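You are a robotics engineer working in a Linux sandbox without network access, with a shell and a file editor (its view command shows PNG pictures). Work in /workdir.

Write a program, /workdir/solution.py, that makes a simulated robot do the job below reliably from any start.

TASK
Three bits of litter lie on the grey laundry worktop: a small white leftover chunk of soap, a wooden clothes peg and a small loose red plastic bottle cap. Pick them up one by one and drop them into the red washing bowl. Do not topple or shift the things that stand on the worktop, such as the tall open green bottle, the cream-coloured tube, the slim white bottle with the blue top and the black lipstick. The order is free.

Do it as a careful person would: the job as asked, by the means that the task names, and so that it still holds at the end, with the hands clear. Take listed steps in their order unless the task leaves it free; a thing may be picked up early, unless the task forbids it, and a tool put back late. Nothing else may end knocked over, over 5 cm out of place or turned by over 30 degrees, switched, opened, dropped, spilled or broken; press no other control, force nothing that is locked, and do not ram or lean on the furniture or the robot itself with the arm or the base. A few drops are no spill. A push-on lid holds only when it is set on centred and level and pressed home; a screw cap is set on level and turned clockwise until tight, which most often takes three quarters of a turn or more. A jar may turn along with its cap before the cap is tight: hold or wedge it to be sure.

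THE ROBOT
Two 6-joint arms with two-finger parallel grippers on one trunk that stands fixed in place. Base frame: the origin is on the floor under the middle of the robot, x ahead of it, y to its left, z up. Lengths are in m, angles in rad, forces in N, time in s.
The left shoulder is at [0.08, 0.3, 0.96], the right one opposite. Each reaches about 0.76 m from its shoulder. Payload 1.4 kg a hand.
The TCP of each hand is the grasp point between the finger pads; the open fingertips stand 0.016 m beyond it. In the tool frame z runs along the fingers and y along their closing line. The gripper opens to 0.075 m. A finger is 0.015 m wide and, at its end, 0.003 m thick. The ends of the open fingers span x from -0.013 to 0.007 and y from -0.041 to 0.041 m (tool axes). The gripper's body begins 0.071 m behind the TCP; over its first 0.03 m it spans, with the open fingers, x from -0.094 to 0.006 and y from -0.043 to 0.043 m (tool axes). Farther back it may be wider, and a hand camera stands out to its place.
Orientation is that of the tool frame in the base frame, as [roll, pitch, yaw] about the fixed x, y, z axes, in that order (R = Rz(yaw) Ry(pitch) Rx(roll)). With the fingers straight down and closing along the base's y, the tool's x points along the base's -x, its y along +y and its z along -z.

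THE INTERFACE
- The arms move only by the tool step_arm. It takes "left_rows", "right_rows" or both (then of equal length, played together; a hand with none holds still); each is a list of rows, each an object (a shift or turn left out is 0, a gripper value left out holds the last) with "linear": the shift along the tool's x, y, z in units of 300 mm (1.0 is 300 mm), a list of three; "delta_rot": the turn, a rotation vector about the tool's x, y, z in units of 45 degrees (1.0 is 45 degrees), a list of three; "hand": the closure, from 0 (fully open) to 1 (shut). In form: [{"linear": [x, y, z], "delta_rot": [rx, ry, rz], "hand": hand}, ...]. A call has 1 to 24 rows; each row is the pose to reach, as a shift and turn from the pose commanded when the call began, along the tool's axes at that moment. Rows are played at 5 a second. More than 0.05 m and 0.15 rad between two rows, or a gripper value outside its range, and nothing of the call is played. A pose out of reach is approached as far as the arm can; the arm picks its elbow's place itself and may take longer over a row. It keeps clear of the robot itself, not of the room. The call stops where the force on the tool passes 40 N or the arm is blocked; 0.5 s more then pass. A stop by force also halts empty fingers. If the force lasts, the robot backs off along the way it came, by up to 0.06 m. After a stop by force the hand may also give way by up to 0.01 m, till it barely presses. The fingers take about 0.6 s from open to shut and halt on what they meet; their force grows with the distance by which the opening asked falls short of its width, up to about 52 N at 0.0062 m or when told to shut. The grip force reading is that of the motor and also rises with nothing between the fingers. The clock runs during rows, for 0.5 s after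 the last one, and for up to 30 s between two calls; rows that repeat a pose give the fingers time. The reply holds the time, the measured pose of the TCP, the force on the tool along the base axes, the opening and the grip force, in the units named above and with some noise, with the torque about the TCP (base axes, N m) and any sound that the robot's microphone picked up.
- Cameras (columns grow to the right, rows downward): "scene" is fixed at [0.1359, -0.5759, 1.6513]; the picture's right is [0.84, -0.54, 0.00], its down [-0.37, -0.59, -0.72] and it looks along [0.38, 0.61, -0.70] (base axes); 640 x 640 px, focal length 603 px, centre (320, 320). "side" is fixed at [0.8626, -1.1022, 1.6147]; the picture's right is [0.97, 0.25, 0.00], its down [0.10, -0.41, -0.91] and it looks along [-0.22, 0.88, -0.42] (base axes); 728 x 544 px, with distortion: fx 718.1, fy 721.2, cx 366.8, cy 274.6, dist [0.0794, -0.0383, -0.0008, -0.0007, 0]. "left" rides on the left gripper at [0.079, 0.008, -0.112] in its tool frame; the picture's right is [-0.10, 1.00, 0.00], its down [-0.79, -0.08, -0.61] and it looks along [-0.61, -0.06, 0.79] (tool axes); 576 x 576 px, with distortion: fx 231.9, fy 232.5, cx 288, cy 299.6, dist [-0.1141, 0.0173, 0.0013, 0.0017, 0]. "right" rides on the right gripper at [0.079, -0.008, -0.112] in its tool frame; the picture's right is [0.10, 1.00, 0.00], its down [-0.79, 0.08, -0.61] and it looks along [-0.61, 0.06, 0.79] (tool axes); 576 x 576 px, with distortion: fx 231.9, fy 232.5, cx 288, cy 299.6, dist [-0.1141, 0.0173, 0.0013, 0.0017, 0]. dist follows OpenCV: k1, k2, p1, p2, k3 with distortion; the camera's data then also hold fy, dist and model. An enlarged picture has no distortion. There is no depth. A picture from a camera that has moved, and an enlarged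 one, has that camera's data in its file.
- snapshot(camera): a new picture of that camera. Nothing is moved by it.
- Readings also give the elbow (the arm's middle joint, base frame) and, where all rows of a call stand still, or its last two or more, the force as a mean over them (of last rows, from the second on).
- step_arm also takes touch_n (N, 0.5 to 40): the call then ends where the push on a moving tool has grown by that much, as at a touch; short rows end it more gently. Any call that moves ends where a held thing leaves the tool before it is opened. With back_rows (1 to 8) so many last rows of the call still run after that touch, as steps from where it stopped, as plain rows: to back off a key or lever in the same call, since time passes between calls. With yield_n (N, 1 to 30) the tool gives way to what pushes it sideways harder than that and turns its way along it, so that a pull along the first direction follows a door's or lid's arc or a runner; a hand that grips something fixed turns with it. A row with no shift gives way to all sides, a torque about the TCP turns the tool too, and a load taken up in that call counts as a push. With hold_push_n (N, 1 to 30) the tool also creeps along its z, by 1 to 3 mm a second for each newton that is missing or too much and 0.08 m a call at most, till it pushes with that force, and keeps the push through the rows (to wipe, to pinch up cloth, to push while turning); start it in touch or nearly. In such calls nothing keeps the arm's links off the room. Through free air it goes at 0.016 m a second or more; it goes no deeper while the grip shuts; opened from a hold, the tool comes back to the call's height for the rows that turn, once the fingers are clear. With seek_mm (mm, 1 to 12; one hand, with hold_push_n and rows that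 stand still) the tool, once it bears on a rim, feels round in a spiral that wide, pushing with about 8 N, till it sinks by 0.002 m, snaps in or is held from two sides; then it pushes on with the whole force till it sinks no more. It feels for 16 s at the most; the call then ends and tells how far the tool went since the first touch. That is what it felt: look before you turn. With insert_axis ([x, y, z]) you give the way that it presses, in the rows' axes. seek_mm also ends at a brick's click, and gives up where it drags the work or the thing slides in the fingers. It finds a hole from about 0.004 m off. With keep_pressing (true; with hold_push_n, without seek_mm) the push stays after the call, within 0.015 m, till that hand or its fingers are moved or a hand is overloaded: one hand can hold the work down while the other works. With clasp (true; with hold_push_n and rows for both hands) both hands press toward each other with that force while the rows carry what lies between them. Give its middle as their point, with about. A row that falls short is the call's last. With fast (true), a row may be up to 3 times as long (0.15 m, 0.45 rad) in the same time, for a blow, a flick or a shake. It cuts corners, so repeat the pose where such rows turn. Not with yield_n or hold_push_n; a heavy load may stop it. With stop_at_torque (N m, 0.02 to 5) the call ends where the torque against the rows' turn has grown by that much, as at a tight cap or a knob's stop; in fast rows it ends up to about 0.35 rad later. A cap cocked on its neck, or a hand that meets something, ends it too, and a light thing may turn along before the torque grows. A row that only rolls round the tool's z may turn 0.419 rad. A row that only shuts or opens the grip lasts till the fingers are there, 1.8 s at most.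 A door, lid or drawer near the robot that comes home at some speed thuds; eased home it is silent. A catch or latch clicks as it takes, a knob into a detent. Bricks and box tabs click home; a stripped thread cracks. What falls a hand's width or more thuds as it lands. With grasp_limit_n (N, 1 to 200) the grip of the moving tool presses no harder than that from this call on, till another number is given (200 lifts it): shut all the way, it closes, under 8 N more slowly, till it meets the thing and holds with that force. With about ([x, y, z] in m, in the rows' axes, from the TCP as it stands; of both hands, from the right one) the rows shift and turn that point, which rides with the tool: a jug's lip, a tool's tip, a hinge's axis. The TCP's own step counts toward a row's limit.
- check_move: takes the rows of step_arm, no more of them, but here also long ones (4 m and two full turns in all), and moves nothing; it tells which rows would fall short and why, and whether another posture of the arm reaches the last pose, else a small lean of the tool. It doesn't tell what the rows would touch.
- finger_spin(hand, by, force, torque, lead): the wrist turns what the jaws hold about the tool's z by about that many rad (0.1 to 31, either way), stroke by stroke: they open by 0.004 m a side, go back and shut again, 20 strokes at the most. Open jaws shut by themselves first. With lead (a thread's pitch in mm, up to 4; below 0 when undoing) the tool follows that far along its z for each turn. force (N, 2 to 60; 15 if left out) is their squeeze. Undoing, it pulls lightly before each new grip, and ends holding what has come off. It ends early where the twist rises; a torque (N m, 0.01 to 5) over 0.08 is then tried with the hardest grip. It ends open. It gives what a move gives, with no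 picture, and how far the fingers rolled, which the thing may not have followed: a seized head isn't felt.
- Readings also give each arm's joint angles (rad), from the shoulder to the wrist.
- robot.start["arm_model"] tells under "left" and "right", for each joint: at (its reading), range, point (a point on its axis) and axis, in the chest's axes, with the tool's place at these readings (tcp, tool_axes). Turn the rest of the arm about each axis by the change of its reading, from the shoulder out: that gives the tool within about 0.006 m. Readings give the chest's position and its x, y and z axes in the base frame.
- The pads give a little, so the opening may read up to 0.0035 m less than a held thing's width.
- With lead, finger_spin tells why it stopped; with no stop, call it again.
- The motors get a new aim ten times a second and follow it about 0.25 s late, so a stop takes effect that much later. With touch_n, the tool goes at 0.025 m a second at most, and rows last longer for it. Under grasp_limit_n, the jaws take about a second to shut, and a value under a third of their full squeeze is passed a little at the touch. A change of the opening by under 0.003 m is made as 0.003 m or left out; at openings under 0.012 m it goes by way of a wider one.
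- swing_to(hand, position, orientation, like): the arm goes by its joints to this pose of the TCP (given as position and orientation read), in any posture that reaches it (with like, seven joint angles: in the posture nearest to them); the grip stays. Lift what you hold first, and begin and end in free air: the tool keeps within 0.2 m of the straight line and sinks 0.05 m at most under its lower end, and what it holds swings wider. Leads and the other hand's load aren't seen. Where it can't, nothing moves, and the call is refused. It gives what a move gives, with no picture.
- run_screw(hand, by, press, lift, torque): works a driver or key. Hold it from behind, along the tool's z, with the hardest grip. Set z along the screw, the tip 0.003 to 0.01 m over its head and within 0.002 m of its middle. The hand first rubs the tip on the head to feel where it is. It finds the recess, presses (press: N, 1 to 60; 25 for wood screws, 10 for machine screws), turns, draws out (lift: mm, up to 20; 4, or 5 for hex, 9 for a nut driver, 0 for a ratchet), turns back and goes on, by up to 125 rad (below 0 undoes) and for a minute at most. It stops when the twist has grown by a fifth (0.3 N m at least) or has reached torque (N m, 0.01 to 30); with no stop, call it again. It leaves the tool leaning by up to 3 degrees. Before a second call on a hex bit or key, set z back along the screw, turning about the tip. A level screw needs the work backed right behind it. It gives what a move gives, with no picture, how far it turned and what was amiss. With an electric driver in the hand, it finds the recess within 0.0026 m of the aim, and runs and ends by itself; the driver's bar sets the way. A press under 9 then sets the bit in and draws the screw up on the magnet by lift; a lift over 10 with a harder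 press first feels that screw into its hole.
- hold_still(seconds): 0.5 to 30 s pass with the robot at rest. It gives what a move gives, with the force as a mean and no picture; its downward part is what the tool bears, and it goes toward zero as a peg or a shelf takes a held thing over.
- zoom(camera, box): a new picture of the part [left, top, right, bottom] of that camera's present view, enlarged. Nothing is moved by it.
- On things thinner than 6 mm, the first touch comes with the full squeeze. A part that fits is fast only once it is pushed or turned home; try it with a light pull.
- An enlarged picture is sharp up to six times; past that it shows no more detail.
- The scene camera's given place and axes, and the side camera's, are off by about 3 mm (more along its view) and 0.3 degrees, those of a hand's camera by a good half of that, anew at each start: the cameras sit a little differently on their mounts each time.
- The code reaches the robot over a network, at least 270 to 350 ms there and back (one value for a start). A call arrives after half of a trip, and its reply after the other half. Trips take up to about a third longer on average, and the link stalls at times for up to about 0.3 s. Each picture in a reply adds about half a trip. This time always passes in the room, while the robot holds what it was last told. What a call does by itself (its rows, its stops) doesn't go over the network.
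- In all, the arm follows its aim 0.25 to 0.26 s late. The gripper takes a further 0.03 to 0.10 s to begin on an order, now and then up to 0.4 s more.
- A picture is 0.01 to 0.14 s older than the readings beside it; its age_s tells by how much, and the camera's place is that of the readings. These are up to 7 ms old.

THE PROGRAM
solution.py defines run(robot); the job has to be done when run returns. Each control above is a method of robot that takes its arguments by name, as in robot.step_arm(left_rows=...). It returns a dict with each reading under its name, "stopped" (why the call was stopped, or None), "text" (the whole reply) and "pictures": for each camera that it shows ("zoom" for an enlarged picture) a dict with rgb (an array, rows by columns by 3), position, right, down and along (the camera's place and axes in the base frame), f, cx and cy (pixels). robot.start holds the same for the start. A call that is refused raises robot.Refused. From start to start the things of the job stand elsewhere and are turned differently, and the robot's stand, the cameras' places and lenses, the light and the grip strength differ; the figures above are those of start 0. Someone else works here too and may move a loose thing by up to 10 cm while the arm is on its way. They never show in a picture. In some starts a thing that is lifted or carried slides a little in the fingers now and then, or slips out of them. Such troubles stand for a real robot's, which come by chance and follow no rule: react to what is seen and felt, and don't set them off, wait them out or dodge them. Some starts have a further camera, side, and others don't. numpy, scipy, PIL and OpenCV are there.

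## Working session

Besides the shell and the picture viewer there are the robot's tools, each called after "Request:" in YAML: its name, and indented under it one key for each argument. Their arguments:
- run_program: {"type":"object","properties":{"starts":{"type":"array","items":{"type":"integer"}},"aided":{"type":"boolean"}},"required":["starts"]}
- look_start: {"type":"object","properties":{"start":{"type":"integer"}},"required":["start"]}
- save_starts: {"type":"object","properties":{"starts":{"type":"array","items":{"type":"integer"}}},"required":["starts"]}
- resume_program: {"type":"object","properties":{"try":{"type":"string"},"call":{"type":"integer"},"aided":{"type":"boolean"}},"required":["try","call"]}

Start 0 reads:
time_s: 0.0
left_position: [0.3946, 0.302, 0.8856]
left_orientation: [3.135, -0.012, 3.138]
left_contact_force: [0.4, -0.1, 0.4]
left_moment: [-0.01, 0.0, -0.02]
left_finger_gap: 0.0751
left_grasp_force: 0.1
left_joint angles: [-0.002, 0.468, 0.0, 1.625, 1.061, 1.578, -0.005]
left_elbow: [0.199, 0.3001, 1.196]
right_position: [0.3055, -0.2985, 0.8842]
right_orientation: [3.136, 0.0, -3.134]
right_contact_force: [-0.6, 0.5, 0.1]
right_moment: [0.01, 0.0, 0.01]
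right_finger_gap: 0.0751
right_grasp_force: 0.1
right_joint angles: [0.003, 0.14, 0.0, 2.066, 0.935, 1.566, -0.003]
right_elbow: [0.1172, -0.2999, 1.2209]
chest position: [0.0002, -0.0001, 0.9599]
chest axes: [[1.0, 0.0, 0.0], [0.0, 1.0, 0.0], [0.0, 0.0, 1.0]]
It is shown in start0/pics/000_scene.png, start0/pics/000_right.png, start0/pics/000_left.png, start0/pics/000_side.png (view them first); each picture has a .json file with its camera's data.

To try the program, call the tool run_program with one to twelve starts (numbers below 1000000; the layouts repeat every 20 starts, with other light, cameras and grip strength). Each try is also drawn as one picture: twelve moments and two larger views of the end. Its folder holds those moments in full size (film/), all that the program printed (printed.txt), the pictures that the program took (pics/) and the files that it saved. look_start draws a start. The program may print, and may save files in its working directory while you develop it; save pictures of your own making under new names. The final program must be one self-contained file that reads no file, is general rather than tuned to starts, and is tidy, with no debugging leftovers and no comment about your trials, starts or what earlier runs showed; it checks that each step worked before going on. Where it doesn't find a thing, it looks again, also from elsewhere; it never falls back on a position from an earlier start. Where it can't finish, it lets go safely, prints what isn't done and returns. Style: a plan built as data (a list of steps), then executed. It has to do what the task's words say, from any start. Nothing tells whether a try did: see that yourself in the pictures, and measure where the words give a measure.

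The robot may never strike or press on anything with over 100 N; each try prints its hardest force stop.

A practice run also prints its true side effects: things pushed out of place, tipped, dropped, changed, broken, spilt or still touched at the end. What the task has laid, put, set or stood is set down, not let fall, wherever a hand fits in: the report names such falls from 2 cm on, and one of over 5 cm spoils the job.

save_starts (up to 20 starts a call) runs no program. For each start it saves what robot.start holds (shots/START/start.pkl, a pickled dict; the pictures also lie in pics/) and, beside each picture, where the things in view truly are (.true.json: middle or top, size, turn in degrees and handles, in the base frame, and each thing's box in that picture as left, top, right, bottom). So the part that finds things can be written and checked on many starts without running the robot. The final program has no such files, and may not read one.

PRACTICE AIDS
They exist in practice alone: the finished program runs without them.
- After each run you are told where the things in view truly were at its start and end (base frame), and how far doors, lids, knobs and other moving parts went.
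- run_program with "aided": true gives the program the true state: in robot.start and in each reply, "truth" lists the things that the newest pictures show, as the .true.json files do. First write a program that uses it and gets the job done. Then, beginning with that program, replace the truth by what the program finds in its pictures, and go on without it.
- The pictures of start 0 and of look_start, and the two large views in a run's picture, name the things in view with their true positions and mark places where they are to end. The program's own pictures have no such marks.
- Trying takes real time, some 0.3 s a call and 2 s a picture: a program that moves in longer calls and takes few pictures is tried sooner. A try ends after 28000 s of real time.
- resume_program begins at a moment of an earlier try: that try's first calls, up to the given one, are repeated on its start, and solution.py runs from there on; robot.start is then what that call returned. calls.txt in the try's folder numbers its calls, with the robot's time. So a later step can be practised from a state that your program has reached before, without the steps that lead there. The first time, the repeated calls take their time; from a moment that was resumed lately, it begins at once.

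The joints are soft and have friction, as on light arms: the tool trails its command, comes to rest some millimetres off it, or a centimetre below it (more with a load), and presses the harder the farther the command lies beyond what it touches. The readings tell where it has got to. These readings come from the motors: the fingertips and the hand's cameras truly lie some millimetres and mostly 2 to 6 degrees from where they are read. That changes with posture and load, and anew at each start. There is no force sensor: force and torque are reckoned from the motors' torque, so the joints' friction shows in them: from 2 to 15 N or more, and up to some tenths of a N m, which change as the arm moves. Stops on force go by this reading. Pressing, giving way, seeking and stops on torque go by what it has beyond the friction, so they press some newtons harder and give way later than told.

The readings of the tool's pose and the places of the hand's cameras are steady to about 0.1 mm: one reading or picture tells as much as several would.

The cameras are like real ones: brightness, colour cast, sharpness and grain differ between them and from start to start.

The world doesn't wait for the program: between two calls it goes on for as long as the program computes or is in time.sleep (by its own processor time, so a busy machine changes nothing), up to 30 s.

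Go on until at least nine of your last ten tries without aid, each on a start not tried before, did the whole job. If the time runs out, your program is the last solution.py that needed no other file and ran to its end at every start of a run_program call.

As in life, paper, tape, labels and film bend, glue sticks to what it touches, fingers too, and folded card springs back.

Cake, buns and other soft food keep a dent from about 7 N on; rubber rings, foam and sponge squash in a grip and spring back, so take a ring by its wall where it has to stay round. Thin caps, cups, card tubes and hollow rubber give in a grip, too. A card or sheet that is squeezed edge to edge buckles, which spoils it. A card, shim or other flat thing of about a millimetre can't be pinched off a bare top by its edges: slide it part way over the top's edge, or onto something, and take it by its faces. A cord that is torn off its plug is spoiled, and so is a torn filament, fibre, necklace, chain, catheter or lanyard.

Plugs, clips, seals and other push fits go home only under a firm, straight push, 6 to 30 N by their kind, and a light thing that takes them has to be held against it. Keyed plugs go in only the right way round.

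```bash
cd /workdir; ls -laR . | head -50; cat start0/pics/*.json; nproc; python3 -V; pip list 2>/dev/null
```

```text
.:
total 16
drwxr-xr-x  4 agent agent 4096 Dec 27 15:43 .
drwxr-xr-x 22 root  root  4096 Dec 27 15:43 ..
drwxr-xr-x  2 agent agent 4096 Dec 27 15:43 pics
drwxr-xr-x  3 agent agent 4096 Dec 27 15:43 start0

./pics:
total 8
drwxr-xr-x 2 agent agent 4096 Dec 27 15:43 .
drwxr-xr-x 4 agent agent 4096 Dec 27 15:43 ..

./start0:
total 12
drwxr-xr-x 3 agent agent 4096 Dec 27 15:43 .
drwxr-xr-x 4 agent agent 4096 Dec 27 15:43 ..
drwxr-xr-x 2 agent agent 4096 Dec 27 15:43 pics

./start0/pics:
total 2276
drwxr-xr-x 2 agent agent   4096 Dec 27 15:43 .
drwxr-xr-x 3 agent agent   4096 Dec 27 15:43 ..
-rw-r--r-- 1 agent agent    276 Jan  1  1970 000_left.json
-rw-r--r-- 1 agent agent 483658 Jan  1  1970 000_left.png
-rw-r--r-- 1 agent agent    276 Jan  1  1970 000_right.json
-rw-r--r-- 1 agent agent 456601 Jan  1  1970 000_right.png
-rw-r--r-- 1 agent agent    198 Jan  1  1970 000_scene.json
-rw-r--r-- 1 agent agent 712472 Jan  1  1970 000_scene.png
-rw-r--r-- 1 agent agent    278 Jan  1  1970 000_side.json
-rw-r--r-- 1 agent agent 643332 Jan  1  1970 000_side.png
{"position": [0.3167, 0.3094, 0.9997], "right": [0.1009, 0.9949, 0.008], "down": [0.7937, -0.0853, 0.6023], "along": [0.5999, -0.0544, -0.7982], "f": 231.9, "cx": 288.0, "cy": 299.6, "fy": 232.5, "dist": [-0.1141, 0.0173, 0.0013, 0.0017, 0], "model": "radial", "age_s": 0.041}{"position": [0.2263, -0.3073, 0.9961], "right": [-0.1058, 0.9944, 0.0076], "down": [0.7857, 0.0789, 0.6136], "along": [0.6096, 0.071, -0.7895], "f": 231.9, "cx": 288.0, "cy": 299.6, "fy": 232.5, "dist": [-0.1141, 0.0173, 0.0013, 0.0017, 0], "model": "radial", "age_s": 0.019}{"position": [0.1359, -0.5759, 1.6513], "right": [0.8447, -0.5353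, 0.0], "down": [-0.3726, -0.5878, -0.7181], "along": [0.3844, 0.6065, -0.696], "f": 603.3, "cx": 320.0, "cy": 320.0, "age_s": 0.017}{"position": [0.8626, -1.1022, 1.6147], "right": [0.9691, 0.2466, 0.0], "down": [0.1032, -0.4057, -0.9081], "along": [-0.2239, 0.8801, -0.4187], "f": 718.1, "cx": 366.8, "cy": 274.6, "fy": 721.2, "dist": [0.0794, -0.0383, -0.0008, -0.0007, 0], "model": "radial", "age_s": 0.048}2
Python 3.13.15
```

View /workdir/start0/pics/000_scene.png

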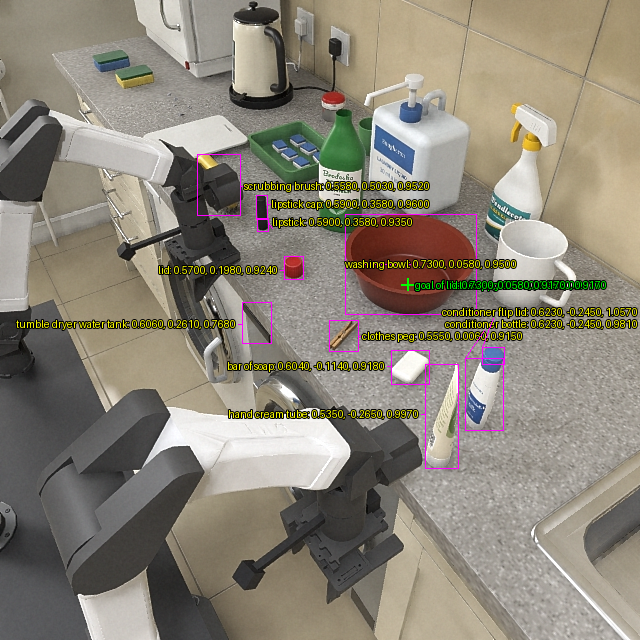

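View /workdir/start0/pics/000_right.png

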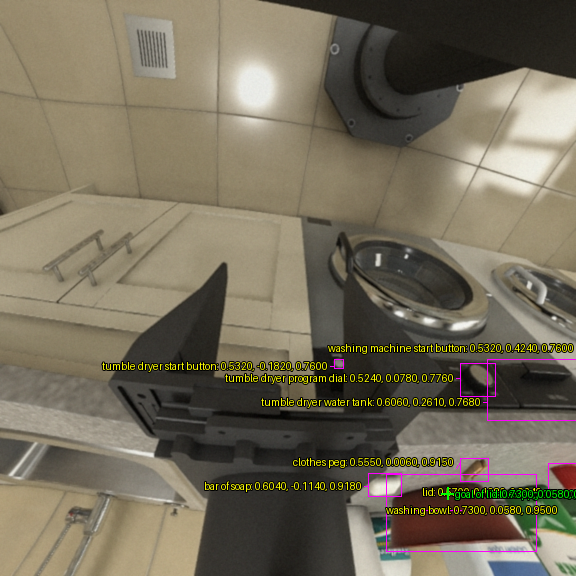

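View /workdir/start0/pics/000_left.png

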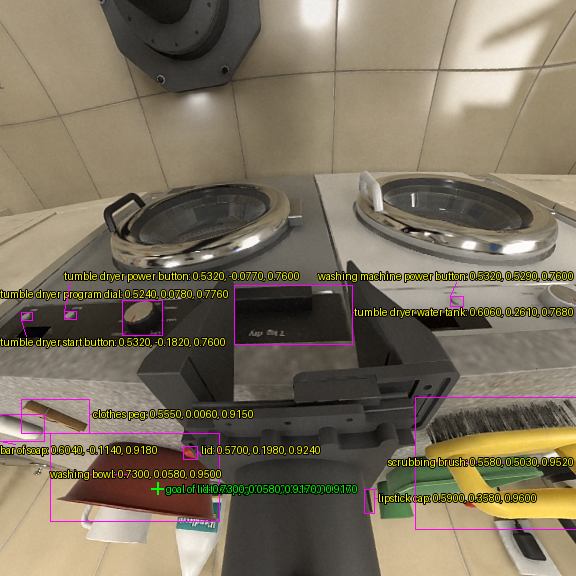

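View /workdir/start0/pics/000_side.png

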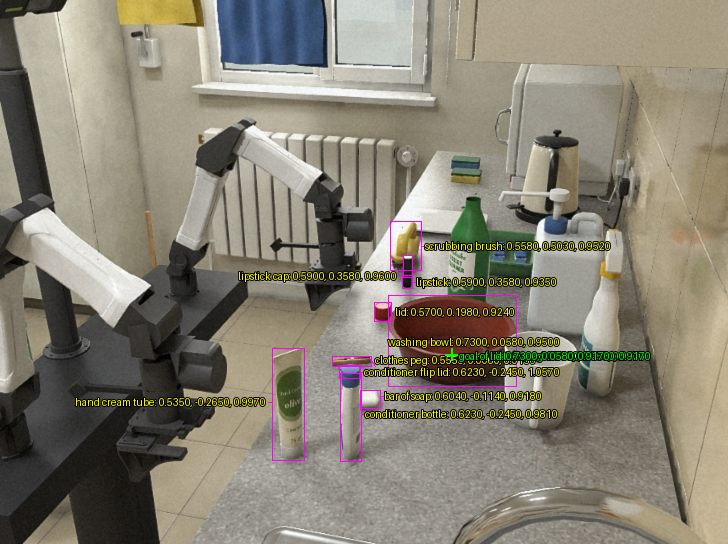

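Request:
save_starts:
  starts: [0,1,2,3,4,5,6,7,8,9,10,11,12,13,14,15,16,17,18,19]

```text
shots/0: start.pkl, pics/000_scene.true.json, pics/000_right.true.json, pics/000_left.true.json, pics/000_side.true.json
shots/1: start.pkl, pics/000_scene.true.json, pics/000_right.true.json, pics/000_left.true.json, pics/000_side.true.json
shots/2: start.pkl, pics/000_scene.true.json, pics/000_right.true.json, pics/000_left.true.json, pics/000_side.true.json
shots/3: start.pkl, pics/000_scene.true.json, pics/000_right.true.json, pics/000_left.true.json, pics/000_side.true.json
shots/4: start.pkl, pics/000_scene.true.json, pics/000_right.true.json, pics/000_left.true.json, pics/000_side.true.json
shots/5: start.pkl, pics/000_scene.true.json, pics/000_right.true.json, pics/000_left.true.json, pics/000_side.true.json
shots/6: start.pkl, pics/000_scene.true.json, pics/000_right.true.json, pics/000_left.true.json, pics/000_side.true.json
shots/7: start.pkl, pics/000_scene.true.json, pics/000_right.true.json, pics/000_left.true.json, pics/000_side.true.json
shots/8: start.pkl, pics/000_scene.true.json, pics/000_right.true.json, pics/000_left.true.json, pics/000_side.true.json
shots/9: start.pkl, pics/000_scene.true.json, pics/000_right.true.json, pics/000_left.true.json, pics/000_side.true.json
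shots/10: start.pkl, pics/000_scene.true.json, pics/000_right.true.json, pics/000_left.true.json, pics/000_side.true.json
shots/11: start.pkl, pics/000_scene.true.json, pics/000_right.true.json, pics/000_left.true.json, pics/000_side.true.json
shots/12: start.pkl, pics/000_scene.true.json, pics/000_right.true.json, pics/000_left.true.json, pics/000_side.true.json
shots/13: start.pkl, pics/000_scene.true.json, pics/000_right.true.json, pics/000_left.true.json, pics/000_side.true.json
shots/14: start.pkl, pics/000_scene.true.json, pics/000_right.true.json, pics/000_left.true.json, pics/000_side.true.json
shots/15: start.pkl, pics/000_scene.true.json, pics/000_right.true.json, pics/000_left.true.json, pics/000_side.true.json
shots/16: start.pkl, pics/000_scene.true.json, pics/000_right.true.json, pics/000_left.true.json, pics/000_side.true.json
shots/17: start.pkl, pics/000_scene.true.json, pics/000_right.true.json, pics/000_left.true.json, pics/000_side.true.json
shots/18: start.pkl, pics/000_scene.true.json, pics/000_right.true.json, pics/000_left.true.json, pics/000_side.true.json
shots/19: start.pkl, pics/000_scene.true.json, pics/000_right.true.json, pics/000_left.true.json, pics/000_side.true.json
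```

```bash
cd /workdir; ls shots/0 shots/0/pics; cat shots/0/pics/000_scene.true.json; python3 -c "
import pickle
s=pickle.load(open('shots/0/start.pkl','rb'))
for k,v in s.items():
    if k=='pictures':
        for c,p in v.items(): print(c,{a:(b if a!='rgb' else b.shape) for a,b in p.items()})
    else: print(k,repr(v))
"; python3 -c "
import numpy,scipy,cv2,PIL;print(numpy.__version__,scipy.__version__,cv2.__version__,PIL.__version__)
import matplotlib"; which gcc
```

```text
shots/0:
pics
start.pkl

shots/0/pics:
000_left.json
000_left.png
000_left.true.json
000_right.json
000_right.png
000_right.true.json
000_scene.json
000_scene.png
000_scene.true.json
000_side.json
000_side.png
000_side.true.json
{"time_s": 0.0, "things": [{"name": "bar of soap", "centre": [0.604, -0.114, 0.918], "size": [0.062, 0.04, 0.017], "yaw": -161.0, "tilt": 0, "foot_top_z": [0.91, 0.927], "box": [391, 350, 429, 384]}, {"name": "washing bowl", "centre": [0.73, 0.058, 0.95], "size": [0.232, 0.232, 0.081], "yaw": -180.0, "tilt": 0, "foot_top_z": [0.91, 0.991], "box": [345, 214, 476, 314]}, {"name": "clothes peg", "centre": [0.555, 0.006, 0.915], "size": [0.072, 0.012, 0.01], "yaw": -157.0, "tilt": 0, "foot_top_z": [0.91, 0.92], "box": [329, 320, 358, 351]}, {"name": "lid", "centre": [0.57, 0.198, 0.924], "size": [0.036, 0.036, 0.028], "yaw": 180.0, "tilt": 0, "foot_top_z": [0.91, 0.938], "box": [284, 256, 303, 279]}, {"name": "hand cream tube", "centre": [0.535, -0.265, 0.997], "size": [0.047, 0.034, 0.175], "yaw": 50.0, "tilt": 0, "foot_top_z": [0.91, 1.085], "box": [425, 364, 458, 468]}, {"name": "conditioner bottle", "centre": [0.623, -0.245, 0.981], "size": [0.039, 0.027, 0.143], "yaw": -97.0, "tilt": 0, "foot_top_z": [0.91, 1.053], "box": [465, 358, 503, 430]}, {"name": "lipstick", "centre":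 [0.59, 0.358, 0.935], "size": [0.021, 0.021, 0.05], "yaw": 180.0, "tilt": 0, "foot_top_z": [0.91, 0.96], "box": [257, 218, 268, 231]}, {"name": "lipstick cap", "centre": [0.59, 0.358, 0.96], "size": [0.021, 0.021, 0.044], "yaw": 180.0, "tilt": 0, "foot_top_z": [0.938, 0.982], "box": [256, 195, 267, 219]}, {"name": "washing machine start button", "centre": [0.532, 0.424, 0.76], "handles": [[0.53, 0.424, 0.76]], "moves": "slides", "axis": [1.0, 0.0, 0.0], "now": -0.0, "shut_open": [0.0, 0.002]}, {"name": "tumble dryer water tank", "centre": [0.606, 0.261, 0.768], "handles": [[0.51, 0.263, 0.751]], "moves": "slides", "axis": [-1.0, 0.0, 0.0], "now": 0.0, "shut_open": [0.0, 0.2], "box": [242, 302, 271, 343]}, {"name": "scrubbing brush", "centre": [0.558, 0.503, 0.952], "size": [0.163, 0.063, 0.084], "yaw": -90.0, "tilt": 0, "foot_top_z": [0.91, 0.994], "handles": [[0.558, 0.513, 0.985]], "box": [197, 154, 240, 215]}, {"name": "tumble dryer program dial", "centre": [0.524, 0.078, 0.776], "handles": [[0.522, 0.078, 0.776]], "moves": "turns", "axis": [1.0, 0.0, 0.0], "pivot": [0.534, 0.078, 0.776], "now": -0.0, "shut_open": [0.0, 315.0]}, {"name": "tumble dryer start button", "centre": [0.532, -0.182, 0.76], "handles": [[0.53, -0.182, 0.76]], "moves": "slides", "axis": [1.0, 0.0, 0.0], "now": -0.0, "shut_open": [0.0, 0.002]}, {"name": "washing machine power button", "centre": [0.532, 0.529, 0.76], "handles": [[0.53, 0.529, 0.76]], "moves": "slides", "axis": [1.0, 0.0, 0.0], "now": -0.0, "shut_open": [0.0, 0.002]}, {"name": "tumble dryer power button", "centre": [0.532, -0.077, 0.76], "handles": [[0.53, -0.077, 0.76]], "moves": "slides", "axis": [1.0, 0.0, 0.0], "now": -0.0, "shut_open": [0.0, 0.002]}, {"name": "conditioner flip lid", "centre": [0.623, -0.245, 1.057], "handles":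 [[0.608, -0.243, 1.058]], "moves": "turns", "axis": [0.13, 0.99, 0.0], "pivot": [0.636, -0.247, 1.053], "now": -0.0, "shut_open": [0.0, 150.0], "box": [482, 347, 504, 364]}]}stopped None
text 'time_s: 0.0\nleft_position: [0.3946, 0.302, 0.8856]\nleft_orientation: [3.135, -0.012, 3.138]\nleft_contact_force: [0.4, -0.1, 0.4]\nleft_moment: [-0.01, 0.0, -0.02]\nleft_finger_gap: 0.0751\nleft_grasp_force: 0.1\nleft_joint angles: [-0.002, 0.468, 0.0, 1.625, 1.061, 1.578, -0.005]\nleft_elbow: [0.199, 0.3001, 1.196]\nright_position: [0.3055, -0.2985, 0.8842]\nright_orientation: [3.136, 0.0, -3.134]\nright_contact_force: [-0.6, 0.5, 0.1]\nright_moment: [0.01, 0.0, 0.01]\nright_finger_gap: 0.0751\nright_grasp_force: 0.1\nright_joint angles: [0.003, 0.14, 0.0, 2.066, 0.935, 1.566, -0.003]\nright_elbow: [0.1172, -0.2999, 1.2209]\nchest position: [0.0002, -0.0001, 0.9599]\nchest axes: [[1.0, 0.0, 0.0], [0.0, 1.0, 0.0], [0.0, 0.0, 1.0]]'
time_s 0.0
left_position [0.3946, 0.302, 0.8856]
left_orientation [3.135, -0.012, 3.138]
left_contact_force [0.4, -0.1, 0.4]
left_moment [-0.01, 0.0, -0.02]
left_finger_gap 0.0751
left_grasp_force 0.1
left_joint angles [-0.002, 0.468, 0.0, 1.625, 1.061, 1.578, -0.005]
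left_elbow [0.199, 0.3001, 1.196]
right_position [0.3055, -0.2985, 0.8842]
right_orientation [3.136, 0.0, -3.134]
right_contact_force [-0.6, 0.5, 0.1]
right_moment [0.01, 0.0, 0.01]
right_finger_gap 0.0751
right_grasp_force 0.1
right_joint angles [0.003, 0.14, 0.0, 2.066, 0.935, 1.566, -0.003]
right_elbow [0.1172, -0.2999, 1.2209]
chest position [0.0002, -0.0001, 0.9599]
chest axes [[1.0, 0.0, 0.0], [0.0, 1.0, 0.0], [0.0, 0.0, 1.0]]
scene {'position': array([ 0.1359, -0.5759,  1.6513]), 'right': array([ 0.8447, -0.5353,  0.    ]), 'down': array([-0.3726, -0.5878, -0.7181]), 'along': array([ 0.3844,  0.6065, -0.696 ]), 'f': 603.3, 'cx': 320.0, 'cy': 320.0, 'age_s': 0.017, 'rgb': (640, 640, 3)}
right {'position': array([ 0.2263, -0.3073,  0.9961]), 'right': array([-0.1058,  0.9944,  0.0076]), 'down': array([0.7857, 0.0789, 0.6136]), 'along': array([ 0.6096,  0.071 , -0.7895]), 'f': 231.9, 'cx': 288.0, 'cy': 299.6, 'fy': 232.5, 'dist': array([-0.1141,  0.0173,  0.0013,  0.0017,  0.    ]), 'model': 'radial', 'age_s': 0.019, 'rgb': (576, 576, 3)}
left {'position': array([0.3167, 0.3094, 0.9997]), 'right': array([0.1009, 0.9949, 0.008 ]), 'down': array([ 0.7937, -0.0853,  0.6023]), 'along': array([ 0.5999, -0.0544, -0.7982]), 'f': 231.9, 'cx': 288.0, 'cy': 299.6, 'fy': 232.5, 'dist': array([-0.1141,  0.0173,  0.0013,  0.0017,  0.    ]), 'model': 'radial', 'age_s': 0.041, 'rgb': (576, 576, 3)}
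side {'position': array([ 0.8626, -1.1022,  1.6147]), 'right': array([0.9691, 0.2466, 0.    ]), 'down': array([ 0.1032, -0.4057, -0.9081]), 'along': array([-0.2239,  0.8801, -0.4187]), 'f': 718.1, 'cx': 366.8, 'cy': 274.6, 'fy': 721.2, 'dist': array([ 0.0794, -0.0383, -0.0008, -0.0007,  0.    ]), 'model': 'radial', 'age_s': 0.048, 'rgb': (544, 728, 3)}
arm_model {'left': {'at': [-0.00087, 0.46827, 0.0, 1.62455, 1.06064, 1.57813, -0.00506], 'range': [[-2.58309, 3.01942], [-1.53589, 2.05949], [0.0, 0.0], [0.03491, 3.05433], [-1.53589, 1.53589], [0.03491, 3.10669], [-2.05949, 2.05949]], 'point': [[0.06, 0.3, -0.0409], [0.08, 0.3, 0.0], [0.08, 0.3, 0.0], [0.1991, 0.3001, 0.2356], [0.4414, 0.3003, 0.1654], [0.4801, 0.3004, 0.091], [0.4402, 0.3006, 0.0561]], 'axis': [[0.0, 0.0, -1.0], [-0.0009, 1.0, 0.0], [0.0, 0.0, 0.0], [-0.0009, 1.0, 0.0], [-0.0009, 1.0, 0.0], [0.9999, 0.0009, -0.0118], [0.0118, -0.0074, 0.9999]], 'slides': [False, False, False, False, False, False, False], 'tcp': [0.3946, 0.3018, -0.0743], 'tool_axes': [[-0.9999, 0.0042, 0.0118], [0.0043, 1.0, 0.0074], [-0.0118, 0.0074, -0.9999]]}, 'right': {'at': [0.00367, 0.1391, 0.0, 2.06682, 0.93515, 1.56486, -0.00384], 'range': [[-2.58309, 3.01942], [-1.53589, 2.05949], [0.0, 0.0], [0.03491, 3.05433], [-1.53589, 1.53589], [0.03491, 3.10669], [-2.05949, 2.05949]], 'point': [[0.06, -0.3, -0.0409], [0.08, -0.2999, 0.0], [0.08, -0.2999, 0.0], [0.1166, -0.2998, 0.2615], [0.3494, -0.2989, 0.1644], [0.389, -0.2988, 0.0904], [0.3495, -0.2987, 0.0551]], 'axis': [[0.0, 0.0, 1.0], [-0.0037, 1.0, 0.0], [0.0, 0.0, 0.0], [-0.0037, 1.0, 0.0], [-0.0037, 1.0, 0.0], [-1.0, -0.0037, -0.0006], [0.0006, 0.006, -1.0]], 'slides': [False, False, False, False, False, False, False], 'tcp': [0.3056, -0.2983, -0.0759], 'tool_axes': [[-1.0, -0.0075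, -0.0006], [-0.0075, 1.0, 0.006], [0.0006, 0.006, -1.0]]}}
2.3.5 1.16.1 4.12.0 12.3.0Traceback (most recent call last):
  File "<string>", line 3, in <module>
    import matplotlib
ModuleNotFoundError: No module named 'matplotlib'
which: no gcc in (/usr/local/sbin:/usr/local/bin:/usr/sbin:/usr/bin:/sbin:/bin)
```

```bash
cd /workdir; cat > mont.py <<'E'
import cv2,numpy as np,sys
def mont(ims,cols,size=None):
    if size: ims=[cv2.resize(i,size,interpolation=cv2.INTER_AREA) for i in ims]
    while len(ims)%cols: ims.append(np.zeros_like(ims[0]))
    return np.vstack([np.hstack(ims[i:i+cols]) for i in range(0,len(ims),cols)])
E
python3 -c "
from mont import *
for k in range(5):
    ims=[]
    for s in range(4*k,4*k+4):
        im=cv2.imread(f'shots/{s}/pics/000_scene.png'); cv2.putText(im,str(s),(5,25),0,1,(0,255,255),2); ims.append(im)
    cv2.imwrite(f'/tmp/m{k}.png',mont(ims,2))
"
```

```text
(no output)
```

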